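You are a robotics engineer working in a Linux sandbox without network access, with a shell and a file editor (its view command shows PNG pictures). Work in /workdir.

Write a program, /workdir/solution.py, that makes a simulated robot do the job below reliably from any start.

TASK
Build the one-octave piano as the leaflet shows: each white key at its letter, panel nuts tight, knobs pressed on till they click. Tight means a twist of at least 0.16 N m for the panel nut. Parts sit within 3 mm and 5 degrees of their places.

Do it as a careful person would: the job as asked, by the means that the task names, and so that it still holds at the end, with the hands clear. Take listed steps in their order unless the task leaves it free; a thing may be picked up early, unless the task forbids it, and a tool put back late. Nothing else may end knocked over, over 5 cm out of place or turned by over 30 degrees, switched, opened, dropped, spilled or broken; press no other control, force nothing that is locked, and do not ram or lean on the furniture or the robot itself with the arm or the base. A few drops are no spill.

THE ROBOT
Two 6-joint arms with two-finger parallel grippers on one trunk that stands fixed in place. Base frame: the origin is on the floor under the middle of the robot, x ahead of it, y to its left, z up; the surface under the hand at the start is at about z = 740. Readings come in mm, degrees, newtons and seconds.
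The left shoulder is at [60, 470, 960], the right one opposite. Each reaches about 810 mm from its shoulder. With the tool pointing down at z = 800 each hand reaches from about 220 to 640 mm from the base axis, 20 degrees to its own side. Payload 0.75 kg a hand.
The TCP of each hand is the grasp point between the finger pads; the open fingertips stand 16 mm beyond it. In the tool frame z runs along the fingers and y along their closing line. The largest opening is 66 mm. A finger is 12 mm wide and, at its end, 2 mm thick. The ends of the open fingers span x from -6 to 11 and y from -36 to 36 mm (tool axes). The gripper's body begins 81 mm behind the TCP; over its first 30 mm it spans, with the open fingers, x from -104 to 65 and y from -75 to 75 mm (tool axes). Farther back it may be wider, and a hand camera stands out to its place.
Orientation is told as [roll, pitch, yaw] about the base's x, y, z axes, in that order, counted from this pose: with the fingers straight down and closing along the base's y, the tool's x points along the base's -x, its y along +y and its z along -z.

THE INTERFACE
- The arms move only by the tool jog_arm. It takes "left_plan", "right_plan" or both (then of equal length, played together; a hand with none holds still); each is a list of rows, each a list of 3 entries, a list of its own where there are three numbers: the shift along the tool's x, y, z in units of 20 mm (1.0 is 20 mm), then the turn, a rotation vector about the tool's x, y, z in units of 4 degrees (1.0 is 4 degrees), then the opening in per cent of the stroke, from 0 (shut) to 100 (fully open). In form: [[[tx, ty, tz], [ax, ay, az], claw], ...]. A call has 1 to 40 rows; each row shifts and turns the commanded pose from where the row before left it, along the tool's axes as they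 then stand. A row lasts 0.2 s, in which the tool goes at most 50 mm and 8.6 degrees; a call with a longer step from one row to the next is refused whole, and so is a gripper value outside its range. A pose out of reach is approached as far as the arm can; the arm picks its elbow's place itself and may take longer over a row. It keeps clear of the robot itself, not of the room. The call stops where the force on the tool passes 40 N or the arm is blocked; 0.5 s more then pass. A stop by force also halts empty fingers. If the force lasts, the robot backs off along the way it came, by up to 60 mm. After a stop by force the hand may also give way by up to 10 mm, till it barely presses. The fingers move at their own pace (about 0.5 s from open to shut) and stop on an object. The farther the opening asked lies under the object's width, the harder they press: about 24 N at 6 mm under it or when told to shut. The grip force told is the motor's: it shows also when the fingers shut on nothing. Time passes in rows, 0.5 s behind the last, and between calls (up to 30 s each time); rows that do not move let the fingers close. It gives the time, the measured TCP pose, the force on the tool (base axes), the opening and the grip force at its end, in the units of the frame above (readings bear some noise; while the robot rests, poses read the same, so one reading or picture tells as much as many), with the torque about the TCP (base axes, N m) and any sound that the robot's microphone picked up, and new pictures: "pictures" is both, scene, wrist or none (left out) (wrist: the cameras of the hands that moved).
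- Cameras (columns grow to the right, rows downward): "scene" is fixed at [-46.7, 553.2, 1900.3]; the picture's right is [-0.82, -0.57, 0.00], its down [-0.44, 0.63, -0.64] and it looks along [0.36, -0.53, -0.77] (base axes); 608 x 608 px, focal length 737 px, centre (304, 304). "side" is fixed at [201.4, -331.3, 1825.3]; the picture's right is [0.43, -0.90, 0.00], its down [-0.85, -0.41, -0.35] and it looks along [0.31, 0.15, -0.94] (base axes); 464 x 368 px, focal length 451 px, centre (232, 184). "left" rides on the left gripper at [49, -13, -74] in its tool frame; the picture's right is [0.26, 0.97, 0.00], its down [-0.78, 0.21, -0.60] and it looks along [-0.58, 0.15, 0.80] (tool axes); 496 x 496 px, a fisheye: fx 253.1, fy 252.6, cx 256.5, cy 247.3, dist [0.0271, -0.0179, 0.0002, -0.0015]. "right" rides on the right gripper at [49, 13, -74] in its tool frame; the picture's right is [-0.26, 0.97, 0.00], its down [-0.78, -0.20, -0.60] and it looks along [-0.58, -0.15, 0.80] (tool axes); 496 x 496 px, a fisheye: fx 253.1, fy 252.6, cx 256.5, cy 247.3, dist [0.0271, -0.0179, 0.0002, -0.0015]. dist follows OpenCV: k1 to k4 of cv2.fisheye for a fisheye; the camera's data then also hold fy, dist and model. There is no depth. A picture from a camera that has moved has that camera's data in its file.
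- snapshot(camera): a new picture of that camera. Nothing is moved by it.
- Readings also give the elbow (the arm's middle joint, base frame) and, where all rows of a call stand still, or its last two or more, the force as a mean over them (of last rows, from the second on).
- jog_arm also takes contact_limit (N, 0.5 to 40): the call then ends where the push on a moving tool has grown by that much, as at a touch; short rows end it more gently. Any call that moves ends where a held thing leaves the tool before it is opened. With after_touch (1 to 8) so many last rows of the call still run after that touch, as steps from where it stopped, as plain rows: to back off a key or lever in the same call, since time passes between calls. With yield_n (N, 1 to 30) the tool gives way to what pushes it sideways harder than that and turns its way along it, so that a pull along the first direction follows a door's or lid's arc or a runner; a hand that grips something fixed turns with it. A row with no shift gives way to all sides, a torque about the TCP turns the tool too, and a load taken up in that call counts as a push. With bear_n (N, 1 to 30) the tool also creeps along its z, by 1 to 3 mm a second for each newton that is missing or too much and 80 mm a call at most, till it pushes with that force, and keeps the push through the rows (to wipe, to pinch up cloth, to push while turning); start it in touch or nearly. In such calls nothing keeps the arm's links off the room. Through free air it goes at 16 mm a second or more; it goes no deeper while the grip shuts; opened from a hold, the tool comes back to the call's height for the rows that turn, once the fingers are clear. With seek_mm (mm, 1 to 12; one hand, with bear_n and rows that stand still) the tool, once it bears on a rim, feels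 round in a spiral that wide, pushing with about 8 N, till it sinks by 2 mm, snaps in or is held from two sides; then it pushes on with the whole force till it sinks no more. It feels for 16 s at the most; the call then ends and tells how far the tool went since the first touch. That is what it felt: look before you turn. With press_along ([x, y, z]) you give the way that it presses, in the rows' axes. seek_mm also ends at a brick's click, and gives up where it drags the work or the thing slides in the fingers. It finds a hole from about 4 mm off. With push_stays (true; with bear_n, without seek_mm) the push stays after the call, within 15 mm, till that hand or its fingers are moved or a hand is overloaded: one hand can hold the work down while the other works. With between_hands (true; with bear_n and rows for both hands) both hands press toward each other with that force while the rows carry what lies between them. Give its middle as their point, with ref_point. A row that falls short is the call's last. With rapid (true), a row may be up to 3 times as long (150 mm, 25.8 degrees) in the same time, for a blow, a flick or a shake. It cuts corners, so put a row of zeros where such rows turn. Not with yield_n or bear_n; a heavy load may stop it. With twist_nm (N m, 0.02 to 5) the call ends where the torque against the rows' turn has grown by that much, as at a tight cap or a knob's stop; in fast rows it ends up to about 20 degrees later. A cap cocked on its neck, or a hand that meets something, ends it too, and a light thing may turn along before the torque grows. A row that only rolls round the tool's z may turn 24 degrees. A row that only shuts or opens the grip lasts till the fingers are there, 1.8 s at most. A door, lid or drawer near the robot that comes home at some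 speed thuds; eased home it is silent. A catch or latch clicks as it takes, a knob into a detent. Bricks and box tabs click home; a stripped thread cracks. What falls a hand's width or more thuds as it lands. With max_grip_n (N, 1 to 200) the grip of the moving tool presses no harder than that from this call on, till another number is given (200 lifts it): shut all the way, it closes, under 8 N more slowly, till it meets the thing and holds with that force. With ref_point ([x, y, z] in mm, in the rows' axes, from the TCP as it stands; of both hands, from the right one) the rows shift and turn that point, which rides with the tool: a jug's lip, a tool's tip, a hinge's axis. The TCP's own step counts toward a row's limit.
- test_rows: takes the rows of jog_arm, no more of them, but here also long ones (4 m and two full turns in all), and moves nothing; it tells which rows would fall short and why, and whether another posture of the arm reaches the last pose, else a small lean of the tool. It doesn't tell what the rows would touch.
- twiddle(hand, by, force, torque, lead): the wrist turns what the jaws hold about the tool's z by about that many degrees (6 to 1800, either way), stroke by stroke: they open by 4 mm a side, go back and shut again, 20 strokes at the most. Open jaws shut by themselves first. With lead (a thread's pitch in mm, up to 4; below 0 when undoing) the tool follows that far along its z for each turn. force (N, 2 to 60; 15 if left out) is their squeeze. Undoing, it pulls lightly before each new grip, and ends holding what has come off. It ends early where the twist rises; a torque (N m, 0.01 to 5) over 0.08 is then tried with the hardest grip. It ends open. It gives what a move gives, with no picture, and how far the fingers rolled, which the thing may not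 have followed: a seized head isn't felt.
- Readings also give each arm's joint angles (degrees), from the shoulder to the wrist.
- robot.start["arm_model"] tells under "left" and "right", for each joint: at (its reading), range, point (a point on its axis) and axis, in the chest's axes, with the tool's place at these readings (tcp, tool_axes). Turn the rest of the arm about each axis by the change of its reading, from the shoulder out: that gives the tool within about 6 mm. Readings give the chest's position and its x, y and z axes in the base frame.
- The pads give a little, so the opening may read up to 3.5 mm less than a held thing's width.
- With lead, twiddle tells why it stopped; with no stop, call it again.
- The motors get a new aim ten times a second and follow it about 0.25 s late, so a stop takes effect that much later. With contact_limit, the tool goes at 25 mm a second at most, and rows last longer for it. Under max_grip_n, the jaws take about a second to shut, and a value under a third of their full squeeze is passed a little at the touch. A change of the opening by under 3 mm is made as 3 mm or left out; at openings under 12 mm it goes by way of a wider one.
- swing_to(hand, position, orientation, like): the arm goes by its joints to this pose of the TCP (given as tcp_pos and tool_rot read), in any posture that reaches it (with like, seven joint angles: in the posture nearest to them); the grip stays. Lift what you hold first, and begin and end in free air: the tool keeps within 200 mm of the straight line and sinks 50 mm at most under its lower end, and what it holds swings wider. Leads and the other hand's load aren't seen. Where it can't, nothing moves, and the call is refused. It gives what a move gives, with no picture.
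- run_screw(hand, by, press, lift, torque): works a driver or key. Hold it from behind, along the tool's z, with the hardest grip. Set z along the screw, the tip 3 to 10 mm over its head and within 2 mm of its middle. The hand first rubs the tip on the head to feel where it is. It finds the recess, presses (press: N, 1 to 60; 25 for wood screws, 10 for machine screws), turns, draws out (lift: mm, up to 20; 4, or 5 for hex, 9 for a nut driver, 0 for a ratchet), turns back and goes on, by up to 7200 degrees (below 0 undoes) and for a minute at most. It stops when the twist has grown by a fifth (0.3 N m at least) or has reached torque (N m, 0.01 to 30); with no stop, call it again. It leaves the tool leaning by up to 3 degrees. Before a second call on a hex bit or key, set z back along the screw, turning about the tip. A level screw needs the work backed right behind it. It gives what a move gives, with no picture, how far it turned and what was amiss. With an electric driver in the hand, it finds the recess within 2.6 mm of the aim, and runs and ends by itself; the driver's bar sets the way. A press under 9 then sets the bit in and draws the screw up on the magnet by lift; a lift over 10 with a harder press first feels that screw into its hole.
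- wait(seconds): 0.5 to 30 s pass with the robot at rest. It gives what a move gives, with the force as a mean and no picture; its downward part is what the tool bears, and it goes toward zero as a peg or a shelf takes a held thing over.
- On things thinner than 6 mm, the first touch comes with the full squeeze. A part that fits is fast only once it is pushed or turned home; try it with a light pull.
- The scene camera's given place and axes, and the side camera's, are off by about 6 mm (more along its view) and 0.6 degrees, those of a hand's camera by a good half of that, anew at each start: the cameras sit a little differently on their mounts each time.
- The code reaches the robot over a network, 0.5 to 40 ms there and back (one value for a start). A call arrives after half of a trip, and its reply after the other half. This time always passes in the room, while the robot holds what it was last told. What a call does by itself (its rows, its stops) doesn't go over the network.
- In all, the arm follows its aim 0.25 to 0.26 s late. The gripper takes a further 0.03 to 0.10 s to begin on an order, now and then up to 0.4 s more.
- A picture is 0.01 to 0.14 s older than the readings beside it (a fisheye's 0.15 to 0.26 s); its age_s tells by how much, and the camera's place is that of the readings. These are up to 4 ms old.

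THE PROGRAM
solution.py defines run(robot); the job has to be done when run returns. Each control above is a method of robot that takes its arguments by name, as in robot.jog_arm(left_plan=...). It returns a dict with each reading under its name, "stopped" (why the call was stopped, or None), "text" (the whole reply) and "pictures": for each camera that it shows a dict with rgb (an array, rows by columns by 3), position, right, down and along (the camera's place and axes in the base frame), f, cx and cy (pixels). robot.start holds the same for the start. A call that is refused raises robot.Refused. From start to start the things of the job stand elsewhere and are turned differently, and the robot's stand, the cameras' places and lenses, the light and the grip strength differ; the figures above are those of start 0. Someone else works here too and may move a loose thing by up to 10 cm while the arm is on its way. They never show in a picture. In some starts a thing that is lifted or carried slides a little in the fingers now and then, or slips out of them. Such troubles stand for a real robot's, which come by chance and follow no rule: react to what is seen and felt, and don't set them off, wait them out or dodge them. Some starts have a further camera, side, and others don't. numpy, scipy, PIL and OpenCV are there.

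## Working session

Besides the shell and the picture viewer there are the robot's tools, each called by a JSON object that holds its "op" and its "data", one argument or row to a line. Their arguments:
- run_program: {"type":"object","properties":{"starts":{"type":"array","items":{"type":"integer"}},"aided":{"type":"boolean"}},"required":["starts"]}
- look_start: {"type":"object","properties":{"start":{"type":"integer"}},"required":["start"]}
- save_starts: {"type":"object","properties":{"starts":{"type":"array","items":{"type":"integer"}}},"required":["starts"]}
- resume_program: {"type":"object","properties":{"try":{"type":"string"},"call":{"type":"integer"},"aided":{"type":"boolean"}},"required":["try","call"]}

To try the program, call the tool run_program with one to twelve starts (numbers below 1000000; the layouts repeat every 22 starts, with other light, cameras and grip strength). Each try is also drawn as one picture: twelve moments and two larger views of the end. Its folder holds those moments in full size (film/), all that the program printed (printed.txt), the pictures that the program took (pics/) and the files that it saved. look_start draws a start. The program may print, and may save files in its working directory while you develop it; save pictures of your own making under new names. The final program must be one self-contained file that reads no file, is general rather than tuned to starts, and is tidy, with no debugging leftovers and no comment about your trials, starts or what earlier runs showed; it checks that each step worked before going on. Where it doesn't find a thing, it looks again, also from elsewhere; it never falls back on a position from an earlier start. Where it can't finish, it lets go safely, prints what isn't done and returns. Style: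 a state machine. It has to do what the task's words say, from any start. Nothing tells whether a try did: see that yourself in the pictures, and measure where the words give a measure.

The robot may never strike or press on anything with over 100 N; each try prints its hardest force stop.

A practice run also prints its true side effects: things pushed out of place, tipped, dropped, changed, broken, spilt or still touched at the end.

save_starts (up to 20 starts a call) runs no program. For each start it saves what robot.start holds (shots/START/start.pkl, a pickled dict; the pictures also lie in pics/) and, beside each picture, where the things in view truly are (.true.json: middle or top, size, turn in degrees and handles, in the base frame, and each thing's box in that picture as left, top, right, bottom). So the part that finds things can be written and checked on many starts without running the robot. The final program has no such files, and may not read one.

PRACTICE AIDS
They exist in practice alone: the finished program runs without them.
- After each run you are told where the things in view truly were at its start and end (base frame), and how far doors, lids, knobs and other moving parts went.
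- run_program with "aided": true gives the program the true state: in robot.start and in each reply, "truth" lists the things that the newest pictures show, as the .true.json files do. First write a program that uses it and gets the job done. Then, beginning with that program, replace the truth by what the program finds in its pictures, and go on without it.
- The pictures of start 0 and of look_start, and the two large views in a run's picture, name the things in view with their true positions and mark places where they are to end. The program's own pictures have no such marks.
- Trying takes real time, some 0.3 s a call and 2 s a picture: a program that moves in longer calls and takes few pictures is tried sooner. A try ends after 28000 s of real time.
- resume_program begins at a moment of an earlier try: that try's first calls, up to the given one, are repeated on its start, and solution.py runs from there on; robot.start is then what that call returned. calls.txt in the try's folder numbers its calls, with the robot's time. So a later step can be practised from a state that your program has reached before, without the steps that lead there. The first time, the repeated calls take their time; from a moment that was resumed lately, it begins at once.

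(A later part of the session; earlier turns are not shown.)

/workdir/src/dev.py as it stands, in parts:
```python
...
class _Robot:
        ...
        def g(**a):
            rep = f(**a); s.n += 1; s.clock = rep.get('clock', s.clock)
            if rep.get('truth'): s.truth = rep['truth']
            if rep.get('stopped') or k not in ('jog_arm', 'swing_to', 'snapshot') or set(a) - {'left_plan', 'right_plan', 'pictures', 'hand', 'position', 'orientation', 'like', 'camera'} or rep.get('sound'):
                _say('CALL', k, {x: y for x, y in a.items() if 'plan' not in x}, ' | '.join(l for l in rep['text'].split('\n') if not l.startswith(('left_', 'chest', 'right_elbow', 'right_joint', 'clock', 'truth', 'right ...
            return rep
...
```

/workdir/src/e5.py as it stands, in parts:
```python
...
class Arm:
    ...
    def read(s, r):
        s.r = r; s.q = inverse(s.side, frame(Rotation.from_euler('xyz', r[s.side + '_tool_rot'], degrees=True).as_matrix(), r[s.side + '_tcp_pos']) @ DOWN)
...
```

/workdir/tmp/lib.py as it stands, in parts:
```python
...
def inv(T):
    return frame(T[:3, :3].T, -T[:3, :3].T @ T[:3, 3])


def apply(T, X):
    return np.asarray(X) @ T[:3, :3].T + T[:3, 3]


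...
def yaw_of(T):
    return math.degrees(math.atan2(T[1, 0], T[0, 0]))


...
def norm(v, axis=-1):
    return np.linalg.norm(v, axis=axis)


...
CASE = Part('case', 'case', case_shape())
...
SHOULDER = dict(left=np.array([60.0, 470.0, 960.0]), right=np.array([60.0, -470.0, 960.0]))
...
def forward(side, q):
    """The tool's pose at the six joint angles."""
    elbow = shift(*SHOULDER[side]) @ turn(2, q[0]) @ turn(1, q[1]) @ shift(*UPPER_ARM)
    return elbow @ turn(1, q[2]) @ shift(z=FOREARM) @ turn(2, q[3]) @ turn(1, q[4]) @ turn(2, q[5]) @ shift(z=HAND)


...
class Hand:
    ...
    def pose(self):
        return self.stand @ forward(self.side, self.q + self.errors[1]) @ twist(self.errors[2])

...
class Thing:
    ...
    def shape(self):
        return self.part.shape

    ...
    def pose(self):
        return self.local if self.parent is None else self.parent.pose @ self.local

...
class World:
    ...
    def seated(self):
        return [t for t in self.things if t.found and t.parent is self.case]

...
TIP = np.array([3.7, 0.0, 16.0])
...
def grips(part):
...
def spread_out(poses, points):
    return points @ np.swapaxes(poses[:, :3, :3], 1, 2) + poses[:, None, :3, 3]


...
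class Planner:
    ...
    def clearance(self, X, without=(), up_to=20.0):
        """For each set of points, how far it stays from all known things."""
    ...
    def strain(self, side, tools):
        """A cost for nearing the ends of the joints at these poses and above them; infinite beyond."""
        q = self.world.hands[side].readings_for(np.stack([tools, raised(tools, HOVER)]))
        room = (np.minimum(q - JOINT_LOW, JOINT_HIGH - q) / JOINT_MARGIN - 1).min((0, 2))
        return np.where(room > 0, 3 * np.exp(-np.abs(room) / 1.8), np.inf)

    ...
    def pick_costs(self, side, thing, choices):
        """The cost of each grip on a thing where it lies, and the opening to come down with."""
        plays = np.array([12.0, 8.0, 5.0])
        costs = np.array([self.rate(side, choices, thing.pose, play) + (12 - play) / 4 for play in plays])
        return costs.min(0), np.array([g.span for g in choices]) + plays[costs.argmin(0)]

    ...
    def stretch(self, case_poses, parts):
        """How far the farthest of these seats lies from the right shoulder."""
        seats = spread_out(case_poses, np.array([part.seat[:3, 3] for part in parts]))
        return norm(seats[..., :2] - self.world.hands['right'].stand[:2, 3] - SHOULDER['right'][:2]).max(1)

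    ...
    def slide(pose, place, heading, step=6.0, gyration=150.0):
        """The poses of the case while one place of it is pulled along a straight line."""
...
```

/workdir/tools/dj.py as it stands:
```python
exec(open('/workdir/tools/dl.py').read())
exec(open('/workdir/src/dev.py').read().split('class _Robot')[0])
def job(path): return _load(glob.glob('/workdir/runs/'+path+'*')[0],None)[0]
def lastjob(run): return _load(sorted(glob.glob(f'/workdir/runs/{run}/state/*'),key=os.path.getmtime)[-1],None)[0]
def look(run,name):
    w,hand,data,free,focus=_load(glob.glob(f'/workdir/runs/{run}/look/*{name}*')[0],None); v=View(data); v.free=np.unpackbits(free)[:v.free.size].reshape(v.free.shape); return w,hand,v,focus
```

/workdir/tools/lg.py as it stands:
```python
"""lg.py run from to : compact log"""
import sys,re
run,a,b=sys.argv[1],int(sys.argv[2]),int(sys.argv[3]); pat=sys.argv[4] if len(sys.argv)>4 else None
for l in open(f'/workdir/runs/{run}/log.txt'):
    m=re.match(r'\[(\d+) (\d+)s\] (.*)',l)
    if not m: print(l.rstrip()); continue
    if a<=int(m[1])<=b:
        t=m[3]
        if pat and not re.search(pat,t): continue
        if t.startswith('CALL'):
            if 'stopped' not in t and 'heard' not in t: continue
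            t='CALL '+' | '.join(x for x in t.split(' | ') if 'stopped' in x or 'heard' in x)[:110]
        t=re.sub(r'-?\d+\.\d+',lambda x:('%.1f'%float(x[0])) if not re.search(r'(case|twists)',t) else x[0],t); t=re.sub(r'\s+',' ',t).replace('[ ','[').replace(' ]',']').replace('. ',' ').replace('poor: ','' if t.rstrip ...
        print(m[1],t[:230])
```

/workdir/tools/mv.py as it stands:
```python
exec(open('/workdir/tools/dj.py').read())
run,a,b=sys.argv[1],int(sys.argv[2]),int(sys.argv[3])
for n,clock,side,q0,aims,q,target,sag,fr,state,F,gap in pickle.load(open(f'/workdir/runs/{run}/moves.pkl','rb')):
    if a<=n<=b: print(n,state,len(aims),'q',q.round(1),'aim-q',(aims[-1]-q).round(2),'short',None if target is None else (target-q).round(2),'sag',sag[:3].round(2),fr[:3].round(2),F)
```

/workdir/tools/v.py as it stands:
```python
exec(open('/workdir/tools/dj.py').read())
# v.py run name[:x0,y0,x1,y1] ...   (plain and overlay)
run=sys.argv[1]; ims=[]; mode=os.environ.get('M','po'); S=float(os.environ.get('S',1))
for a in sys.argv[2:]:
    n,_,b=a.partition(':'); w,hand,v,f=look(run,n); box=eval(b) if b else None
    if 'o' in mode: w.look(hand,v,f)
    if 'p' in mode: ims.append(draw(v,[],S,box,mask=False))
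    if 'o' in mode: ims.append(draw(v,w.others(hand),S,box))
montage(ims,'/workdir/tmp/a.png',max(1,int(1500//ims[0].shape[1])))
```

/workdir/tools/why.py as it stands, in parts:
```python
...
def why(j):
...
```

```bash
cd /workdir; M=po S=1.5 python tools/v.py 026_start12 0075_; cat > tmp/x.py <<'E'
exec(open('/workdir/tools/why.py').read().split("if __name__")[0])
j=job('026_start10/state/0995_CHOOSE'); self,w=j.planner,j.world; parts=j.todo
case, choices = self.world.case, grips(CASE)
costs, openings = self.pick_costs('right', case, choices)
costs += [g.cost for g in choices]
places = {tuple(apply(choices[k].tool, TIP)[:2].round()): k for k in np.argsort(-costs) if np.isfinite(costs[k])}
print(places)
rim, inside = np.vstack([CASE.shape.edges[::3, :3] * (1, 1, 0) + (0, 0, z) for z in (1, 18)]), [case, *self.world.seated()]
rim = rim[(np.abs(rim[:, :2]) > CASE.shape.hi[:2] - 1).any(1)]
margin = min(9.0, self.clearance(apply(case.pose, rim)[None], inside)[0] - 0.5); print(margin)
toward = math.degrees(math.atan2(*(SHOULDER['right'] - case.pose[:3, 3])[1::-1]))
for (place, k), heading in itertools.product(places.items(), toward + np.arange(-75, 76, 15)):
    poses = self.slide(case.pose, np.array(place), heading)
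    turned = np.abs([yaw_of(inv(self.world.case_at_first) @ T) for T in poses])
    a=np.logical_and.accumulate(self.clearance(spread_out(poses, rim), inside, 10.0) > margin).sum(); b=np.logical_and.accumulate(np.isfinite(self.strain('right', poses @ choices[k].tool))).sum()
    n=min(a,b); 
    if n>1: print(place,round(heading),a,b,self.stretch(poses,parts)[:n].min().round(),costs[k].round(1),turned[n-1].round())
E
python tmp/x.py
```

```text
{(np.float64(108.0), np.float64(33.0)): np.int64(126), (np.float64(-25.0), np.float64(79.0)): np.int64(13), (np.float64(-108.0), np.float64(70.0)): np.int64(67), (np.float64(108.0), np.float64(70.0)): np.int64(138), (np.float64(25.0), np.float64(79.0)): np.int64(86), (np.float64(75.0), np.float64(79.0)): np.int64(102)}
9.0
(np.float64(108.0), np.float64(33.0)) -226 3 28 599.0 0.5 7.0
(np.float64(108.0), np.float64(33.0)) -211 2 28 598.0 0.5 7.0
(np.float64(108.0), np.float64(33.0)) -196 2 28 596.0 0.5 7.0
(np.float64(108.0), np.float64(33.0)) -181 2 28 595.0 0.5 7.0
(np.float64(108.0), np.float64(33.0)) -166 3 28 591.0 0.5 8.0
(np.float64(-25.0), np.float64(79.0)) -226 2 28 595.0 1.5 3.0
(np.float64(-25.0), np.float64(79.0)) -211 2 28 592.0 1.5 4.0
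(np.float64(-108.0), np.float64(70.0)) -226 3 28 596.0 2.4 2.0
(np.float64(-108.0), np.float64(70.0)) -211 2 28 594.0 2.4 3.0
(np.float64(108.0), np.float64(70.0)) -226 3 28 599.0 2.3 6.0
(np.float64(108.0), np.float64(70.0)) -211 2 28 598.0 2.3 6.0
(np.float64(108.0), np.float64(70.0)) -196 2 28 596.0 2.3 7.0
(np.float64(108.0), np.float64(70.0)) -181 2 28 595.0 2.3 7.0
(np.float64(108.0), np.float64(70.0)) -166 3 28 592.0 2.3 8.0
(np.float64(25.0), np.float64(79.0)) -226 2 28 595.0 1.2 4.0
(np.float64(25.0), np.float64(79.0)) -211 2 28 593.0 1.2 5.0
(np.float64(25.0), np.float64(79.0)) -196 2 28 592.0 1.2 5.0
(np.float64(25.0), np.float64(79.0)) -181 2 28 591.0 1.2 6.0
(np.float64(75.0), np.float64(79.0)) -226 2 28 597.0 1.1 5.0
(np.float64(75.0), np.float64(79.0)) -211 2 28 596.0 1.1 6.0
(np.float64(75.0), np.float64(79.0)) -196 2 28 594.0 1.1 6.0
(np.float64(75.0), np.float64(79.0)) -181 2 28 593.0 1.1 7.0
(np.float64(75.0), np.float64(79.0)) -166 2 28 593.0 1.1 7.0
```

View /workdir/tmp/a.png

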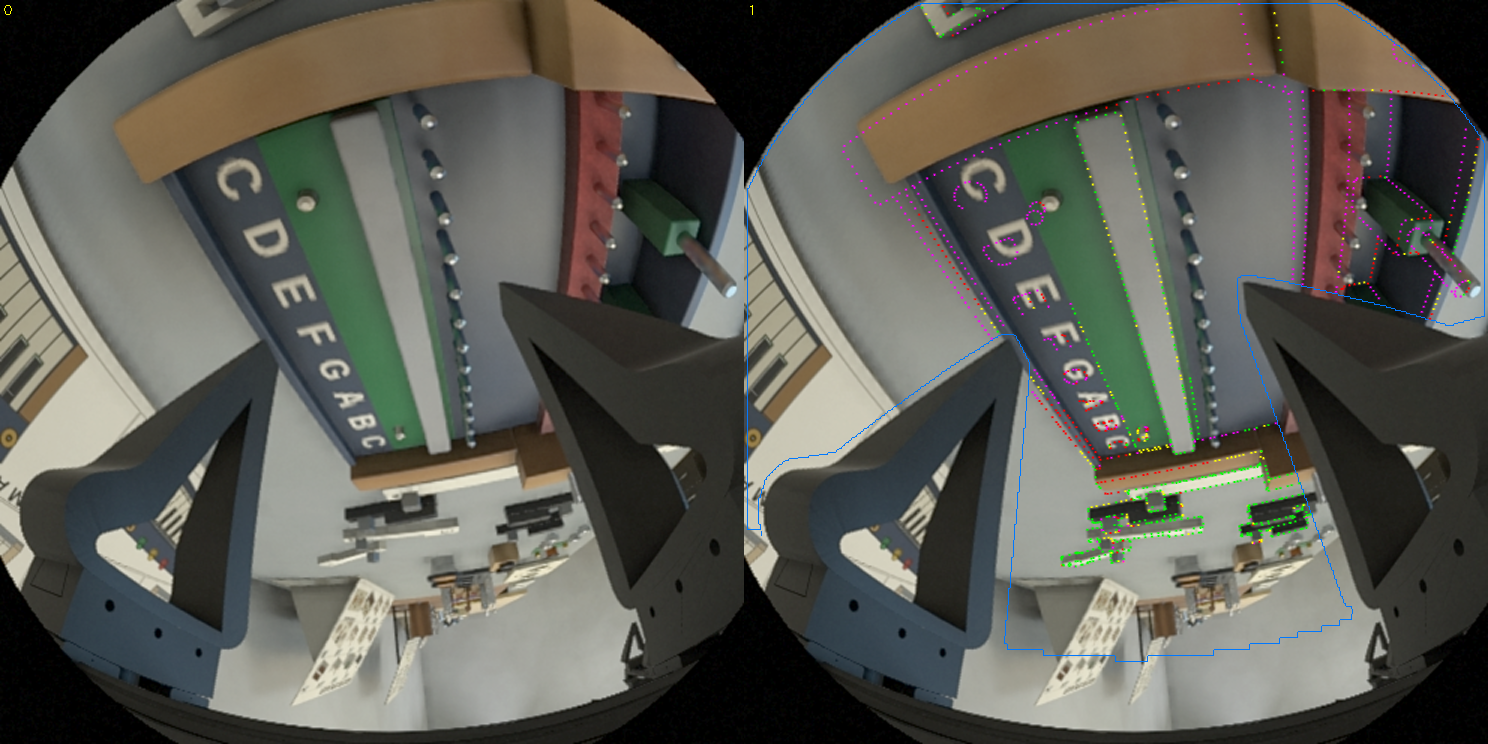

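```bash
cd /workdir; python tools/lg.py 026_start4 484 535 | cut -c1-200; python tools/mv.py 026_start4 496 521 | cut -c1-220
```

```text
484  h 20.6 [-2.1 0.9 4.4 -2.1 0.9 4.0] [-3.4 -3.5 5.9] 9.9
484 look 0484_115 r 0.8s jump 0.2 case 0.76/1238 black key 3 0.52/63 poor:black key 2 0.21/97
484  in hand [5.0 1.8 -8.2 -2.5 3.4 1.6] to seat [-2.2 0.8 24.8 1.3 0.2 0.1]
485  h 15.6 [-1.7 2.3 5.8 -1.7 2.3 5.2] [-6.4 -4.4 9.9] 9.9
486  h 11.6 [-2.1 2.5 9.5 -2.0 2.5 8.8] [-6.4 -1.4 17.] 9.9
487  h 10.1 [-2.3 2.9 10.8 -2.4 2.9 10.1] [-8.1 -4.6 19.8] 9.9
488  h 8.6 [-2.7 2.8 12.3 -2.7 2.8 11.6] [-8.9 -4.6 21.3] 9.9
488 look 0488_116 r 1.1s jump 0.3 case 0.74/1217 black key 3 0.55/64 poor:black key 2 0.21/95
488  in hand [8.6 1.7 -9.4 -0.3 2.3 0.6] to seat [-1.8 -0.9 21.8 1.9 -1.9 0.8]
488  sockets [-2.3 -0.9 22.9 -1.6 -0.9 21.3]
489 look 0489_117 r 1.1s jump 0.6 case 0.74/1236 black key 3 0.57/73 poor:black key 2 0.23/103
489  in hand [7.5 2.6 -11.6 -2.7 8.6 2.0] to seat [-1.6 -1.8 28.6 -3.6 2.1 -1.1]
490  h 25.6 [-3.1 -1.2 2.2 -2.9 -1.2 2.3] [2.4 3.6 0.7] 9.9
491  h 20.6 [-4.9 1.7 5.5 -4.8 1.8 4.9] [-6.9 -4 12.9] 9.9
491 look 0491_118 r 1.1s jump 0.8 case 0.70/1199 black key 3 0.46/66 poor:black key 2 0.23/111
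491  in hand [11.6 2.4 -11.9 -0.8 4.1 0.5] to seat [-3.2 -1.7 25.8 6.5 -1.8 1.5]
492  h 15.6 [-5.0 -2.6 7.2 -4.4 -2.6 7.0] [-12.2 -7.2 22.] 9.9
493  h 11.6 [-5.3 -2.5 11.1 -4.8 -2.5 10.7] [-15.6 -8.3 26.3] 9.9
494  h 10.1 [-5.4 -2.3 12.5 -4.8 -2.3 12.1] [-13 -6.6 29.] 9.9
495  h 8.6 [-5.5 -2.3 13.8 -5.0 -2.3 13.5] [-13.3 -7 31.6] 9.9
495 look 0495_119 r 0.8s jump 0.5 case 0.70/1184 black key 3 0.20/64 poor:black key 2 0.21/98,black key 3 0.20/64
495  in hand [11.6 2.4 -11.9 -0.8 4.1 0.5] to seat [-4.6 -2.5 22.8 0.5 0.3 0.6]
495  sockets [-5.0 -2.5 23.1 -4.4 -2.5 22.6]
496 look 0496_120 r 1.0s jump 0.8 case 0.71/1185 black key 3 0.66/60 poor:black key 2 0.24/101
496  in hand [10.2 2.6 -14.5 1.0 1.0 1.2] to seat [-2.1 -0.9 26.3 5.8 -1.9 -0.3]
497  h 25.6 [-1.6 -0.6 0.4 -1.7 -0.6 0.3] [-11.2 -5.6 14.7] 9.9
498  h 20.6 [-2.1 -0.4 5.4 -2.4 -0.4 5.1] [-13.5 -7.9 20.8] 9.9
498 look 0498_121 r 1.0s jump 0.5 case 0.70/1207 black key 3 0.64/57 poor:key G 0.30/75,black key 2 0.22/97
498  in hand [9.8 2.8 -14.0 2.8 0.1 0.5] to seat [-2.4 0.1 25.5 2.6 -1.8 0.3]
499  h 15.6 [-2.8 0.5 10.5 -2.4 0.5 10.0] [-14.3 -8.8 27.9] 9.9
500  h 11.6 [-2.8 0.6 14.4 -2.4 0.6 13.9] [-13.8 -10.3 31.] 9.9
501  h 10.1 [-2.9 0.6 15.9 -2.4 0.6 15.4] [-14.6 -9.7 34.] 9.9
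502 CALL stopped in row 3 (right hand): the force on the tool passed its limit at 40 N (the readings are from after the
502  TROUBLE the right arm was stopped (stopped in row 3 (right hand): the force on the tool passed its limit at 40 N (the readings are from after the stop); the commanded pose is now the measured one
502 RECOVER black key 3 
503 look 0503_122 r 1.1s jump 1.8 case 0.72/1395 black key 3 0.67/68 poor:black key 2 0.30/114
503  in hand [9.9 1.4 -11.5 6.3 -7.4 1.2] to seat [-2.9 4.0 53.6 8.5 -2.2 -0.4]
503 SET_DOWN black key 3 
506 look 0506_123 r 1.4s jump 0.0 case 0.09/1003 black key 3 0.19/68 poor:case 0.09/1003,key F 0.15/77,key G 0.05/102,key D 0.18/33,key B 0.04/92,key A 0.09/105,key E 0.27/48,wide key C 0.06/80,black 
506  in hand [9.9 1.4 -11.5 6.3 -7.4 1.2] to seat [109.3 81.8 35.7 2.0 1.9 34.0]
507 CALL stopped in row 3 (right hand): the force on the tool passed its limit at 52 N (the readings are from after the
507  TROUBLE the right arm was stopped (stopped in row 3 (right hand): the force on the tool passed its limit at 52 N (the readings are from after the stop); the commanded pose is now the measured one
507 RECOVER black key 3 
508 look 0508_124 r 1.6s jump 0.2 case 0.00/0 black key 3 0.56/79 -case -contact board -key C -key F -key G -key D -key B -key A -key E -wide key C -black key 2 +black key 4 -black key 1 
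508  in hand [13.6 -0.1 -6.2 6.9 -7.8 0.6] to seat [110.1 82.6 59.8 4.5 1.6 33.9]
508 SET_DOWN black key 3 
511 look 0511_125 r 0.5s jump 0.8 case 0.00/0 black key 3 0.54/79 
511  in hand [16.4 -1.4 0.3 8.2 -4.4 0.1] to seat [126.2 100.1 28.4 1.7 -6.8 133.7]
513 CALL stopped in row 3 (right hand): the force on the tool passed its limit at 41 N (the readings are from after the
513  TROUBLE the right arm was stopped (stopped in row 3 (right hand): the force on the tool passed its limit at 41 N (the readings are from after the stop); the commanded pose is now the measured one
513 RECOVER black key 3 
514 look 0514_126 r 0.4s jump 0.3 case 0.00/0 black key 3 0.58/79 
514  in hand [16.2 -1.4 0.9 8.3 -4.8 0.] to seat [122.3 103.8 58.5 4.2 -5.4 133.1]
514 SET_DOWN black key 3 
518 look 0518_127 r 0.4s jump 0.3 case 0.00/0 black key 3 0.09/80 poor:black key 3 0.09/80
518  in hand [16.2 -1.4 0.9 8.3 -4.8 0.] to seat [133.1 84.7 8.9 -0.1 -1.2 -86.4]
520 CALL stopped in row 3 (right hand): the force on the tool passed its limit at 40 N (the readings are from after the
520  TROUBLE the right arm was stopped (stopped in row 3 (right hand): the force on the tool passed its limit at 40 N (the readings are from after the stop); the commanded pose is now the measured one
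520 RECOVER black key 3 
521 look 0521_128 r 0.4s jump 0.2 case 0.00/0 black key 3 0.07/81 poor:black key 3 0.07/81
521  in hand [16.2 -1.4 0.9 8.3 -4.8 0.] to seat [129.7 97.1 40.0 3.7 2.5 -85.7]
521 SET_DOWN black key 3 
525 look 0525_129 r 0.4s jump 0.2 case 0.00/0 black key 3 0.06/78 poor:black key 3 0.06/78
525  in hand [16.2 -1.4 0.9 8.3 -4.8 0.] to seat [156.0 98.0 9.5 -1.1 -0.5 130.2]
531 FIND black key 3 
532 look 0532_130 r 0.8s jump 0.4 case 0.68/1157 +case +contact board +key C +key F +key G +key D +key B +key A +key E +wide key C +black key 2 +black key 1 
532 PICK black key 3 right tip [0 0 14.5] lean -0 head -90 span 10 open 22 
533 look 0533_131 r 0.6s jump 1.7 case 0.61/1011 black key 3 0.48/103 poor:black key 1 0.31/51
533 PICK black key 3 right tip [0 0 14.5] lean -0 head -90 span 10 open 22 
534 look 0534_132 r 0.3s jump 0.1 case 0.62/1003 black key 3 0.48/100 
496 FIT 3 q [36.9 38.4 83.  -3.2 52.2 45.4] aim-q [-0.31 -2.47  0.3  -0.41 -0.21  0.31] short [-0.41 -0.72  0.14 -0.17  0.15  0.22] sag [-0.12 -0.7  -0.1 ] [0.22 1.04 0.26] [3.8, 4.0, -2.5]
497 FIT 2 q [35.3 39.6 81.   1.4 54.4 41.1] aim-q [-0.61  0.23 -0.06  0.28 -0.53 -0.65] short [-0.28 -0.11  0.3   0.23 -0.29 -0.46] sag [-0.12 -0.7  -0.1 ] [0.22 1.04 0.26] [-11.2, -5.6, 14.7]
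498 FIT 2 q [35.1 39.8 80.5  2.1 54.9 40.7] aim-q [-0.62  0.87 -0.34  0.31 -0.46 -1.02] short [-0.28  0.59  0.01  0.15 -0.22 -0.63] sag [-0.12 -0.75 -0.1 ] [0.22 1.02 0.26] [-13.5, -7.9, 20.8]
499 FIT 2 q [34.  40.1 80.   5.2 55.3 38. ] aim-q [-0.63  1.42 -0.04  0.49 -1.21 -0.49] short [-0.29  1.02  0.31  0.29 -0.85 -0.09] sag [-0.12 -0.7  -0.1 ] [0.22 1.1  0.26] [-14.3, -8.8, 27.9]
500 FIT 2 q [33.8 40.2 80.   5.9 55.3 37.4] aim-q [-0.49  2.06  0.23  0.22 -1.33 -0.07] short [-0.16  1.58  0.07 -0.07 -0.9   0.33] sag [-0.12 -0.7  -0.1 ] [0.22 1.18 0.26] [-13.8, -10.3, 31.0]
501 FIT 1 q [33.7 40.1 80.1  6.  55.2 37.3] aim-q [-0.46  2.25  0.18 -0.17 -1.42  0.31] short [-0.12  1.77  0.03 -0.17 -0.98  0.41] sag [-0.12 -0.7  -0.1 ] [0.22 1.18 0.26] [-14.6, -9.7, 34.0]
502 FIT 1 q [33.8 40.  80.1  5.9 55.5 37.4] aim-q [-0.49  2.52  0.21 -0.13 -1.85  0.22] short [-0.16  2.03  0.05 -0.13 -1.41  0.33] sag [-0.12 -0.7  -0.1 ] [0.22 1.18 0.26] [-1.0, -1.5, 7.8]
503 RECOVER 6 q [33.7 37.  79.   6.  58.6 37.2] aim-q [-0.08 -1.24 -0.21 -0.1   0.06  0.28] short [ 0.05  0.64  0.15 -0.13  0.22  0.39] sag [-0.12 -0.7  -0.1 ] [0.22 1.18 0.26] [4.1, 2.9, -2.2]
504 SET_DOWN 4 q [33.7 35.2 78.5  6.  59.9 37.2] aim-q [-0.11 -1.24 -0.53  0.03  0.34 -0.06] short [ 0.01  0.64 -0.17 -0.08  0.5   0.13] sag [-0.12 -0.7  -0.1 ] [0.22 1.18 0.26] [1.3, 1.7, -1.7]
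506 SET_DOWN 15 q [ 17.8  48.4  62.1   9.5  74.2 -13.5] aim-q [-3.74  2.64  0.83 -1.78 -1.12 -2.19] short [-3.63  2.16  0.67 -1.97 -0.69 -1.79] sag [-0.12 -0.7  -0.1 ] [0.22 1.18 0.26] [-7.2, 5.1, 35.2]
507 SET_DOWN 2 q [ 18.3  47.3  63.6   9.6  72.3 -12.6] aim-q [-3.86  3.51  2.41 -3.51 -3.79 -2.22] short [-3.52  2.98  2.21 -3.51 -3.35 -1.83] sag [-0.12 -0.7  -0.1 ] [0.22 1.23 0.3 ] [-7.0, -0.9, 0.9]
508 RECOVER 6 q [ 17.9  45.3  62.    9.5  75.5 -12.6] aim-q [ 0.31 -1.85 -0.12  0.04 -0.09  0.3 ] short [0.45 0.08 0.28 0.   0.06 0.41] sag [-0.12 -0.7  -0.1 ] [0.22 1.23 0.3 ] [1.5, 0.0, -3.9]
509 SET_DOWN 1 q [ 17.5  45.2  62.    9.6  74.8 -13.2] aim-q [ 0.23 -0.69 -0.06  0.08  0.37  0.33] short [ 0.35  0.01  0.04 -0.06  0.67  0.58] sag [-0.12 -0.7  -0.1 ] [0.22 1.23 0.3 ] [6.0, 1.8, -0.3]
511 SET_DOWN 24 q [ 23.8  42.5  73.2  -7.6  64.9 -99.3] aim-q [ 0.08  2.74  0.57  0.53 -0.63  0.16] short [ 0.19  2.21  0.36  0.48 -0.18  0.26] sag [-0.12 -0.7  -0.1 ] [0.22 1.23 0.3 ] [-5.6, -2.5, 32.6]
512 SET_DOWN 2 q [ 23.3  42.7  72.7  -6.3  65.2 -99.4] aim-q [ 0.38  3.19  0.96  1.02 -1.13  0.16] short [ 0.46  2.62  0.73  0.73 -0.69  0.22] sag [-0.12 -0.7  -0.1 ] [0.22 1.27 0.33] [-10.5, -5.3, 36.2]
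513 SET_DOWN 2 q [  23.3   43.    71.9   -5.8   65.6 -100.2] aim-q [ 0.38  4.33  0.28  1.27 -1.47  0.18] short [ 0.29  3.75  0.76  0.87 -1.03  0.49] sag [-0.12 -0.7  -0.1 ] [0.22 1.28 0.38] [4.6, 2.6, 5.5]
514 RECOVER 6 q [  23.2   40.2   70.8   -5.5   68.7 -100.7] aim-q [-0.08 -1.32 -0.57  0.26  0.05 -0.41] short [ 0.05  0.65 -0.09 -0.13  0.2  -0.1 ] sag [-0.12 -0.7  -0.1 ] [0.22 1.28 0.38] [3.3, 1.7, -3.5]
515 SET_DOWN 1 q [  23.2   40.2   70.7   -5.4   68.6 -100.9] aim-q [-0.06 -0.68 -0.04  0.1  -0.18  0.06] short [ 0.06  0.02  0.06 -0.15  0.12  0.23] sag [-0.12 -0.7  -0.1 ] [0.22 1.28 0.38] [4.6, 1.8, -0.8]
518 SET_DOWN 49 q [ 14.4  35.6  89.9   6.2  44.3 104.8] aim-q [ 0.67  0.46 -0.    0.61 -1.14  1.13] short [ 0.79 -0.12 -0.28  0.28 -0.69  1.41] sag [-0.12 -0.7  -0.1 ] [0.22 1.28 0.38] [-10.0, -4.9, 14.3]
519 SET_DOWN 2 q [ 14.9  35.4  91.    4.   40.5 105.3] aim-q [ 1.03  1.2   0.81  0.35 -1.58  2.64] short [ 0.93  0.65  0.6   0.25 -1.14  2.66] sag [-0.12 -0.72 -0.15] [0.22 1.27 0.35] [-12.1, -6.1, 30.7]
520 SET_DOWN 2 q [ 14.9  35.3  91.    4.1  40.3 105. ] aim-q [ 1.03  2.66 -0.1   1.52 -1.48  2.25] short [ 0.69  2.08  0.05  1.17 -1.03  2.02] sag [ 0.12 -0.7  -0.1 ] [0.22 1.28 0.46] [-4.3, -1.3, 5.7]
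521 RECOVER 6 q [ 14.9  31.8  90.5   4.3  42.9 105.6] aim-q [ 0.04 -1.17 -0.8  -0.07  0.66 -0.29] short [-0.06  0.81 -0.23 -0.27  0.82 -0.47] sag [ 0.12 -0.7  -0.1 ] [0.22 1.28 0.46] [1.0, -0.1, -3.2]
```

```bash
cd /workdir; python tools/lg.py 026_start7 972 1032 | cut -c1-200 | head -40; python tools/mv.py 026_start7 972 995 | cut -c1-180; grep -i -A6 "side effect\|woofer" runs/026_start7/*.txt | grep -v calls.txt | cut -c1-300 | head; ls runs/026_start7
```

```text
974  down [51.6 242.8 -2.5]
978  down [94.8 406.8 -15.8]
983  down [67.2 273.6 1.3]
985  TROUBLE the fingers did not get down round the green knob
985 RECOVER green knob 
987 look 0987_226 l 0.0s jump 0.0 case 0.00/0 
987 PICK green knob left tip [-1.9 3.2 4.] lean -0 head 120 span 19 open 31 [315 25.]
990 look 0990_227 l 0.2s jump 1.4 case 0.67/330 green knob 0.62/46 
994  down [-0.2 -0.2 0.2]
996 SET_DOWN green knob 
997 look 0997_228 l 0.1s jump 0.1 case 0.66/215 green knob 0.53/34 
997  in hand [-0.1 0.0 -1.4 0.0 -1.2 -0.] to seat [-359.2 -223.1 -24.7 -0.2 -0.5 85.6]
1003 PICK green knob right tip [-1.9 -3.2 4.] lean -0 head -120 span 19 open 31 
1005 look 1005_229 r 0.0s jump 0.7 case 0.00/0 green knob 0.65/54 
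1009  down [0.3 -0.3 0.4]
1011 FIT green knob 
1012 look 1012_230 r 0.3s jump 0.3 case 0.72/678 green knob 0.44/35 poor:black key 4 0.21/32
1012  in hand [-0.2 -0.1 -1.4 0.1 -0.3 0.0] to seat [2.7 1.7 30 3.5 0.7 14.9]
1013  h 23.0 [-0.8 0.7 0.3] [-6 -1.7 0.1] 16.8
1014  h 18.0 [-0.8 -0.0 0.2] [-7 -2.1 0.4] 16.8
1014 look 1014_231 r 0.2s jump 0.2 case 0.71/634 green knob 0.48/29 poor:black key 4 0.25/26
1014  in hand [-0.2 -0.1 -1.5 0.1 -0.4 0.0] to seat [-0.6 -0.0 18.5 1.1 -1.0 14.8]
1015  h 13.0 [-0.7 0.4 -0.0] [-7.6 -2.4 0.7] 16.8
1016  h 9.0 [0.5 0.4 0.4] [-5.5 -0.7 0.9] 16.8
1017  h 7.5 [0.4 0.3 0.1] [2.1 0.5 2.7] 16.8
1018  h 6.0 [0.7 0.2 0.7] [2.5 0 1.8] 16.8
1018 look 1018_232 r 0.2s jump 0.1 case 0.68/576 green knob 0.49/29 poor:black key 4 0.20/30
1018  in hand [-0.1 -0.1 -1.7 0.1 -0.5 0.0] to seat [0.3 0.1 6.8 0.2 -0.1 14.8]
1018  sockets [0.3 0.1 6.8]
1018 PRESS green knob 
1019  push 6 [-0.3, 0.6, 8.1] [0.4 0.2 2.7]
1020  push 9 [-0.5, -0.9, 10.4] [0.4 0.2 2.6]
1021  push 12 [0.8, 0.8, 15.1] [0.4 0.2 2.5]
1022  push 15 [-1.6, -1.2, 16.7] [0.6 0.0 1.6]
1025 CHECK green knob 
1027 look 1027_233 r 0.3s jump 0.3 case 0.72/815 green knob 0.56/46 poor:black key 2 0.25/16,black key 4 0.28/37
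1027  seated [0.1 0.1 1.7 -0.0 0.0 0.] 0.6/46
1027 FINISH 
1032 end; real 2286 s, cpu 120 s
972 PICK 2 q [-15.2  41.7  78.7   2.   58.2  43.4] aim-q [-31.38 -11.86  24.29  -0.54 -13.32 -27.3 ] short [-31.04  -9.83  24.15  -0.62 -12.87 -26.91] sag [-0.12 -1.01 -0.49] [0.22
973 PICK 2 q [-16.7  45.   78.8   1.8  58.5  42.6] aim-q [-29.97 -13.89  23.64  -0.36 -13.47 -26.82] short [-29.63 -11.5   23.25  -0.17 -13.03 -26.42] sag [-0.12 -1.27 -0.23] [0.22
974 PICK 2 q [-17.   45.8  77.9   2.4  59.2  41.9] aim-q [-29.76 -13.85  23.73  -0.44 -13.59 -26.4 ] short [-29.42 -11.09  23.2   -0.47 -13.14 -26.  ] sag [-0.12 -1.52 -0.1 ] [0.22
975 PICK 34 q [-3.1 69.5 26.1  2.8 85.  54.1] aim-q [-43.69 -42.41  78.08  -1.11 -40.14 -38.6 ] short [-43.36 -39.44  77.56  -0.9  -39.69 -38.21] sag [-0.12 -1.7  -0.1 ] [0.22 1.28
976 PICK 2 q [-3.1 70.1 25.6  2.9 85.7 54.4] aim-q [-43.7  -41.23  77.85  -1.17 -40.78 -38.97] short [-43.36 -38.26  77.33  -0.86 -40.34 -38.57] sag [-0.12 -1.7  -0.1 ] [0.22 1.28 
977 PICK 2 q [-2.9 70.8 24.3  2.9 86.5 54.7] aim-q [-43.83 -40.32  78.26  -1.31 -41.53 -39.28] short [-43.49 -37.35  77.74  -0.92 -41.08 -38.89] sag [-0.12 -1.7  -0.1 ] [0.22 1.28 
978 PICK 2 q [-2.9 70.5 25.4  2.9 85.6 54.9] aim-q [-43.89 -38.76  76.21  -1.36 -39.98 -39.36] short [-43.55 -35.78  75.69  -0.96 -39.53 -38.96] sag [-0.12 -1.7  -0.1 ] [0.22 1.28 
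980 PICK 55 q [-16.   45.   78.5   2.2  58.3  42.5] aim-q [-30.77 -17.4   25.54  -0.45 -13.33 -27.03] short [-30.43 -14.95  25.17  -0.25 -12.94 -26.64] sag [-0.12 -1.7  -0.1 ] [0.2
981 PICK 2 q [-16.4  46.2  77.9   2.   58.5  42.5] aim-q [-30.22 -17.33  25.52  -0.99 -13.55 -26.49] short [-29.89 -14.35  25.    -0.59 -13.1  -26.1 ] sag [-0.12 -1.7  -0.1 ] [0.22
982 PICK 2 q [-14.9  47.1  76.4   2.8  59.   42.3] aim-q [-31.74 -16.55  26.14  -1.57 -13.93 -26.47] short [-31.4  -13.57  25.62  -1.18 -13.49 -26.07] sag [-0.12 -1.7  -0.1 ] [0.22
983 PICK 2 q [-14.   47.6  75.1   4.3  59.3  41. ] aim-q [-32.8  -15.87  26.48  -2.78 -13.72 -25.5 ] short [-32.46 -12.89  25.96  -2.39 -13.28 -25.1 ] sag [-0.12 -1.7  -0.1 ] [0.22
985 PICK 38 q [-3.1 67.8 34.1  5.  79.4 51.1] aim-q [-43.69 -40.74  70.05  -3.34 -34.44 -35.64] short [-43.35 -37.76  69.59  -3.08 -34.07 -35.24] sag [-0.12 -1.7  -0.1 ] [0.22 1.28
987 RECOVER 6 q [-3.2 70.4 28.8  5.  82.6 52.2] aim-q [-0.76 -7.73  4.01 -0.34  0.15 -0.82] short [-0.64 -4.76  4.73 -0.06  0.31 -0.71] sag [-0.12 -1.7  -0.1 ] [0.22 1.28 0.62] [-7
988 PICK 6 q [-2.6 70.2 29.1  4.9 81.5 52.2] aim-q [-0.68 -5.8  -2.23 -0.14  5.29  0.12] short [-0.56 -2.82 -1.51  0.11  5.44  0.28] sag [-0.12 -1.7  -0.1 ] [0.22 1.28 0.62] [2.1, 
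990 PICK 24 q [-46.8  28.2 101.2   1.7  51.6  15.5] aim-q [ 0.   -1.81 -0.08 -0.23 -0.2   0.06] short [ 0.34  1.17 -0.6   0.17  0.25  0.46] sag [-0.12 -1.7  -0.1 ] [0.22 1.28 0.62]
991 PICK 6 q [-45.7  30.6 102.9  -1.   46.5  18.4] aim-q [ 0.15 -0.4  -0.07 -0.08 -0.05  0.25] short [ 0.21 -0.04 -0.34  0.19  0.33  0.36] sag [-0.06 -1.6  -0.2 ] [0.19 1.23 0.58] 
992 PICK 2 q [-45.9  32.1 102.   -0.2  46.2  17.5] aim-q [-0.16 -0.25 -0.69  0.21 -0.17  0.  ] short [0.09 0.13 0.09 0.29 0.13 0.28] sag [-0.06 -1.6  -0.2 ] [0.19 1.23 0.58] [-2.2,
993 PICK 2 q [-46.3  33.8 101.4   1.   45.7  16.7] aim-q [-0.06 -0.38 -0.66  0.07  0.23  0.11] short [ 0.14 -0.08  0.07  0.02  0.45  0.22] sag [-0.02 -1.55 -0.17] [0.18 1.25 0.56] 
994 PICK 2 q [-46.5  34.9 100.7   1.9  46.4  15.9] aim-q [-0.09 -0.39 -0.64  0.03  0.03 -0.01] short [ 0.04 -0.06  0.06 -0.03 -0.04  0.03] sag [ 0.02 -1.57 -0.15] [0.16 1.24 0.55] 
calls.txt
film
film.png
log.txt
look
moves.pkl
pics
printed.txt
solution.py
state
```

```bash
cd /workdir; cat > tmp/x.py <<'E'
exec(open('/workdir/tools/dj.py').read())
rows=[]
for d in sorted(glob.glob('/workdir/runs/026_*')):
    for n,clock,side,q0,aims,q,target,sag,fr,state,F,gap in pickle.load(open(d+'/moves.pkl','rb')):
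        if target is not None: rows.append((d[-7:],n,state,len(aims),np.abs(target-q).max(),F[2],norm(F[:2]),norm((forward(side,target)-forward(side,q))[:3,3]),(forward(side,q)-forward(side,target))[2,3]))
for st in ('SURVEY','PULL','PICK','SET_DOWN','FIT','CHECK','FIND','RECOVER'):
    A=np.array([r[4:] for r in rows if r[2]==st]); print(st,len(A),'qmiss',np.percentile(A[:,0],[50,95,99,100]),'Fz',np.percentile(A[:,1],[1,50,95,99,100]),'Fxy',np.percentile(A[:,2],[50,99,100]),'mm',np.percentile(A[:,3],[50,95,99,100]))
for r in rows:
    if r[2] in('SURVEY','PICK','CHECK','FIND') and (r[5]>20 or r[7]>14): print(r[:4],np.array(r[4:]))
E
python tmp/x.py
```

```text
SURVEY 408 qmiss [0.42 1.26 2.01 3.01] Fz [-2.19 -0.5   0.9   1.87  2.2 ] Fxy [ 6.23 12.39 13.27] mm [2.21 5.5  6.7  8.55]
PULL 327 qmiss [0.39 1.61 2.76 3.32] Fz [-6.25  0.4   2.2   2.77  4.  ] Fxy [ 5.78 13.87 16.02] mm [ 1.52 12.29 26.52 31.53]
PICK 2389 qmiss [ 0.37  1.26 30.11 86.57] Fz [-4.6   1.    2.5   7.33 25.6 ] Fxy [ 4.93 11.32 13.91] mm [  1.63   6.87  50.47 413.31]
SET_DOWN 622 qmiss [  0.36   2.62  34.76 103.22] Fz [-4.3   1.2   6.98 21.34 36.2 ] Fxy [ 4.74 11.12 14.3 ] mm [ 1.98 14.02 57.63 69.36]
FIT 3894 qmiss [ 0.33  0.84  3.9  24.23] Fz [-3.8  1.  10.6 20.8 34. ] Fxy [ 5.5  13.31 26.12] mm [  1.42   7.65  14.94 112.17]
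CHECK 398 qmiss [0.34 1.03 1.33 1.57] Fz [-4.3  -2.9  -1.9  -1.09  0.  ] Fxy [ 1.48 10.63 12.93] mm [ 1.79  8.3  14.54 21.91]
FIND 26 qmiss [0.32 1.03 1.54 1.67] Fz [-2.55 -1.    0.08  0.25  0.3 ] Fxy [5.69 9.   9.62] mm [1.88 5.21 5.88 6.01]
RECOVER 43 qmiss [0.54 6.64 6.94 6.95] Fz [-3.96 -3.1  -1.72  0.38  1.6 ] Fxy [ 1.3   9.   10.38] mm [ 4.18 16.82 30.66 33.61]
('_start0', 880, 'PICK', 10) [  7.22   2.     3.61  16.81 -12.12]
('_start0', 881, 'PICK', 4) [  7.27   1.5    5.5   14.25 -10.44]
('start15', 130, 'PICK', 2) [ 1.44 25.6  11.34 15.86 14.61]
('start17', 348, 'PICK', 41) [21.68  0.2   2.06 22.86 -1.44]
('start17', 349, 'PICK', 14) [29.79 -0.8   6.23 28.41 11.06]
('start17', 350, 'PICK', 2) [30.34 -1.6   4.95 36.67 21.66]
('start17', 351, 'PICK', 2) [31.24  0.2   4.34 50.39 40.22]
('start17', 352, 'PICK', 2) [31.78  0.4   5.24 57.66 46.69]
('start17', 353, 'PICK', 15) [34.17 -1.4   9.77 41.88 18.07]
('start17', 354, 'PICK', 2) [35.14 -0.8   3.2  51.01 33.02]
('start17', 355, 'PICK', 2) [36.23  0.3   7.51 63.67 49.07]
('start17', 356, 'PICK', 2) [36.04 -0.7   4.11 70.75 54.12]
('start17', 357, 'PICK', 17) [40.25 -1.1   5.88 57.35 30.1 ]
('start17', 358, 'PICK', 2) [40.18 -0.5   2.9  65.22 40.83]
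('start17', 359, 'PICK', 2) [41.59  1.    5.52 78.23 58.66]
('start17', 360, 'PICK', 2) [39.75 -1.4   8.58 78.79 54.61]
('start17', 361, 'PICK', 20) [43.65 -0.6   1.2  67.97 37.58]
('start17', 364, 'PICK', 1) [  3.52  -2.4    8.64  44.4  -43.83]
('start17', 976, 'CHECK', 3) [ 1.14 -2.5   3.55 14.58 13.83]
('_start2', 930, 'CHECK', 3) [ 1.32 -2.5   2.27 14.1  13.1 ]
('_start2', 931, 'CHECK', 3) [ 1.57 -0.9  10.96 17.76 16.59]
('_start3', 504, 'PICK', 4) [18.65  0.5   0.2  38.6   8.98]
('_start4', 757, 'CHECK', 3) [ 0.99 -2.5   1.92 14.54 13.81]
('_start4', 758, 'CHECK', 3) [ 1.54 -0.9   2.66 21.91 21.22]
('_start7', 620, 'PICK', 21) [ 47.21  -2.2    1.12 204.87  -3.77]
('_start7', 764, 'CHECK', 3) [ 1.08 -2.9   1.8  15.35 14.5 ]
('_start7', 969, 'PICK', 21) [ 86.57  -0.7    0.45 406.45 142.69]
('_start7', 971, 'PICK', 71) [ 30.08  21.4   10.95 251.99  10.44]
('_start7', 972, 'PICK', 2) [ 31.04  12.4    6.84 264.39  20.5 ]
('_start7', 973, 'PICK', 2) [ 29.63  -2.     6.61 245.83   0.23]
('_start7', 974, 'PICK', 2) [ 29.42  -2.4    6.68 245.2    2.57]
('_start7', 975, 'PICK', 34) [ 77.56   2.     0.63 413.    -2.36]
('_start7', 976, 'PICK', 2) [ 77.33   0.3    4.7  411.77   4.47]
('_start7', 977, 'PICK', 2) [ 77.74   1.2    8.85 412.78  12.42]
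('_start7', 978, 'PICK', 2) [ 75.69   1.5    2.86 413.31  15.67]
('_start7', 980, 'PICK', 55) [ 30.43  -1.5    6.84 253.71 -17.96]
('_start7', 981, 'PICK', 2) [ 29.89  -2.8    7.18 250.11 -15.5 ]
('_start7', 982, 'PICK', 2) [ 31.4    2.1    7.98 264.87  -7.67]
('_start7', 983, 'PICK', 2) [ 32.46   6.2    9.51 278.17  -1.23]
('_start7', 985, 'PICK', 38) [ 69.59   4.7   12.86 412.98 -25.56]
('_start7', 988, 'PICK', 6) [  5.44   8.3    2.12  37.99 -37.46]
```

```bash
cd /workdir; cat lib/30_arm_model.py; cat > tmp/x.py <<'E'
exec(open('/workdir/tools/dj.py').read())
for d,ns in (('7',(620,969)),('17',(348,)),('3',(504,)),('0',(880,))):
    for n,clock,side,q0,aims,q,target,sag,fr,state,F,gap in pickle.load(open(f'/workdir/runs/026_start{d}/moves.pkl','rb')):
        if n in ns:
            print(d,n,side,'q0',q0.round(),'min',aims.min(0).round(),'max',aims.max(0).round(),'end',aims[-1].round(),'got',q.round(),'jump',np.abs(np.diff(np.vstack([q0,aims]),axis=0)).max(0).round())
E
python tmp/x.py; ls runs/026_start7/state | grep -A1 -B1 "^06[01]\|^09[67]"
```

```text
# ---------------------------------------------------------------- the arm's geometry

SHOULDER = dict(left=np.array([60.0, 470.0, 960.0]), right=np.array([60.0, -470.0, 960.0]))
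UPPER_ARM, FOREARM, HAND = (59.55, 0.0, 300.0), 300.0, 199.8
UPPER_LENGTH, UPPER_ANGLE = math.hypot(*UPPER_ARM), math.degrees(math.atan2(UPPER_ARM[0], UPPER_ARM[2]))
JOINT_LOW, JOINT_HIGH = np.array([-100, -60, 24, -100, 9, -170]), np.array([100, 69.3, 165, 100, 122, 170])


def forward(side, q):
    """The tool's pose at the six joint angles."""
    elbow = shift(*SHOULDER[side]) @ turn(2, q[0]) @ turn(1, q[1]) @ shift(*UPPER_ARM)
    return elbow @ turn(1, q[2]) @ shift(z=FOREARM) @ turn(2, q[3]) @ turn(1, q[4]) @ turn(2, q[5]) @ shift(z=HAND)


def jacobian(side, q):
    """The twists of the tool, in its own axes, for one degree of each joint."""
    back = inv(forward(side, q))
    return np.stack([untwist(back @ forward(side, q + 0.01 * e)) / 0.01 for e in np.eye(6)], 1)


def inverse(side, T):
    """The joint angles that bring the tool to each pose T, or as near as the stretched arm comes."""
    x, y, z = np.moveaxis(T[..., :3, 3] - HAND * T[..., :3, 2] - SHOULDER[side], -1, 0)
    span = np.clip(np.sqrt(x * x + y * y + z * z), 50, UPPER_LENGTH + FOREARM - 1e-6)
    bend = np.arccos((span ** 2 - UPPER_LENGTH ** 2 - FOREARM ** 2) / (2 * UPPER_LENGTH * FOREARM))
    rise = np.arccos((span ** 2 + UPPER_LENGTH ** 2 - FOREARM ** 2) / (2 * span * UPPER_LENGTH))
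    waist, shoulder = np.arctan2(y, x), np.arctan2(np.hypot(x, y), z) - rise
    c, s, cp, sp = (f(angle)[..., None] for angle in (waist, shoulder + bend) for f in (np.cos, np.sin))
    out, across = c * T[..., 0, :3] + s * T[..., 1, :3], c * T[..., 1, :3] - s * T[..., 0, :3]
    down, along = cp * out - sp * T[..., 2, :3], sp * out + cp * T[..., 2, :3]
    wrist = np.arctan2(across[..., 2], down[..., 2]), np.arccos(np.clip(along[..., 2], -1, 1)), np.arctan2(along[..., 1], -along[..., 0])
    return np.degrees(np.stack([waist, shoulder, bend, *wrist], -1)) + (0, -UPPER_ANGLE, UPPER_ANGLE, 0, 0, 0)


7 620 left q0 [-38.  52.  70. -26.  77. -50.] min [-39. -18.  70. -26.  68. -51.] max [-16.  49. 129.   2.  80. -14.] end [-16. -18. 129.   2.  69. -14.] got [-1. 17. 89.  2. 75. 33.] jump [3. 4. 5. 2. 2. 4.]
7 969 left q0 [-1. 17. 89.  2. 75. 33.] min [-47.  13.  88.   2.  51.  16.] max [ -1.  30. 106.   2.  74.  33.] end [-47.  30.  99.   2.  51.  16.] got [ -5.  60.  14.   2. 107.  53.] jump [3. 2. 3. 0. 2. 1.]
17 348 left q0 [-41.  60.  27.  -0.  94. -45.] min [-47.  59.  12.  -2.  54. -45.] max [-41.  76.  41.  23. 108. 132.] end [-45.  61.  41.  21.  54. 132.] got [-47.  71.  24.  23.  75. 111.] jump [ 1.  8. 14.  1.  9.  5.]
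3 504 left q0 [-32.  46.  80. -24.  72. -44.] min [-32.  41.  79. -24.  73. -46.] max [-32.  42.  80. -24.  74. -45.] end [-32.  41.  79. -24.  74. -46.] got [-31.  50.  65. -14.  87. -27.] jump [0. 4. 1. 0. 1. 1.]
0 880 right q0 [17. 34. 99. -6. 21. 28.] min [17. 28. 79. -5. 23. 27.] max [19. 40. 98. -5. 57. 30.] end [18. 40. 80. -5. 55. 30.] got [19. 37. 87. -6. 48. 31.] jump [0. 4. 4. 1. 6. 1.]
0599_PICK.pkl
0609_SET_DOWN.pkl
0619_CHOOSE.pkl
0619_PICK.pkl
0621_CHOOSE.pkl
--
0958_PRESS.pkl
0965_CHECK.pkl
0967_CHOOSE.pkl
0967_PICK.pkl
0985_RECOVER.pkl
```

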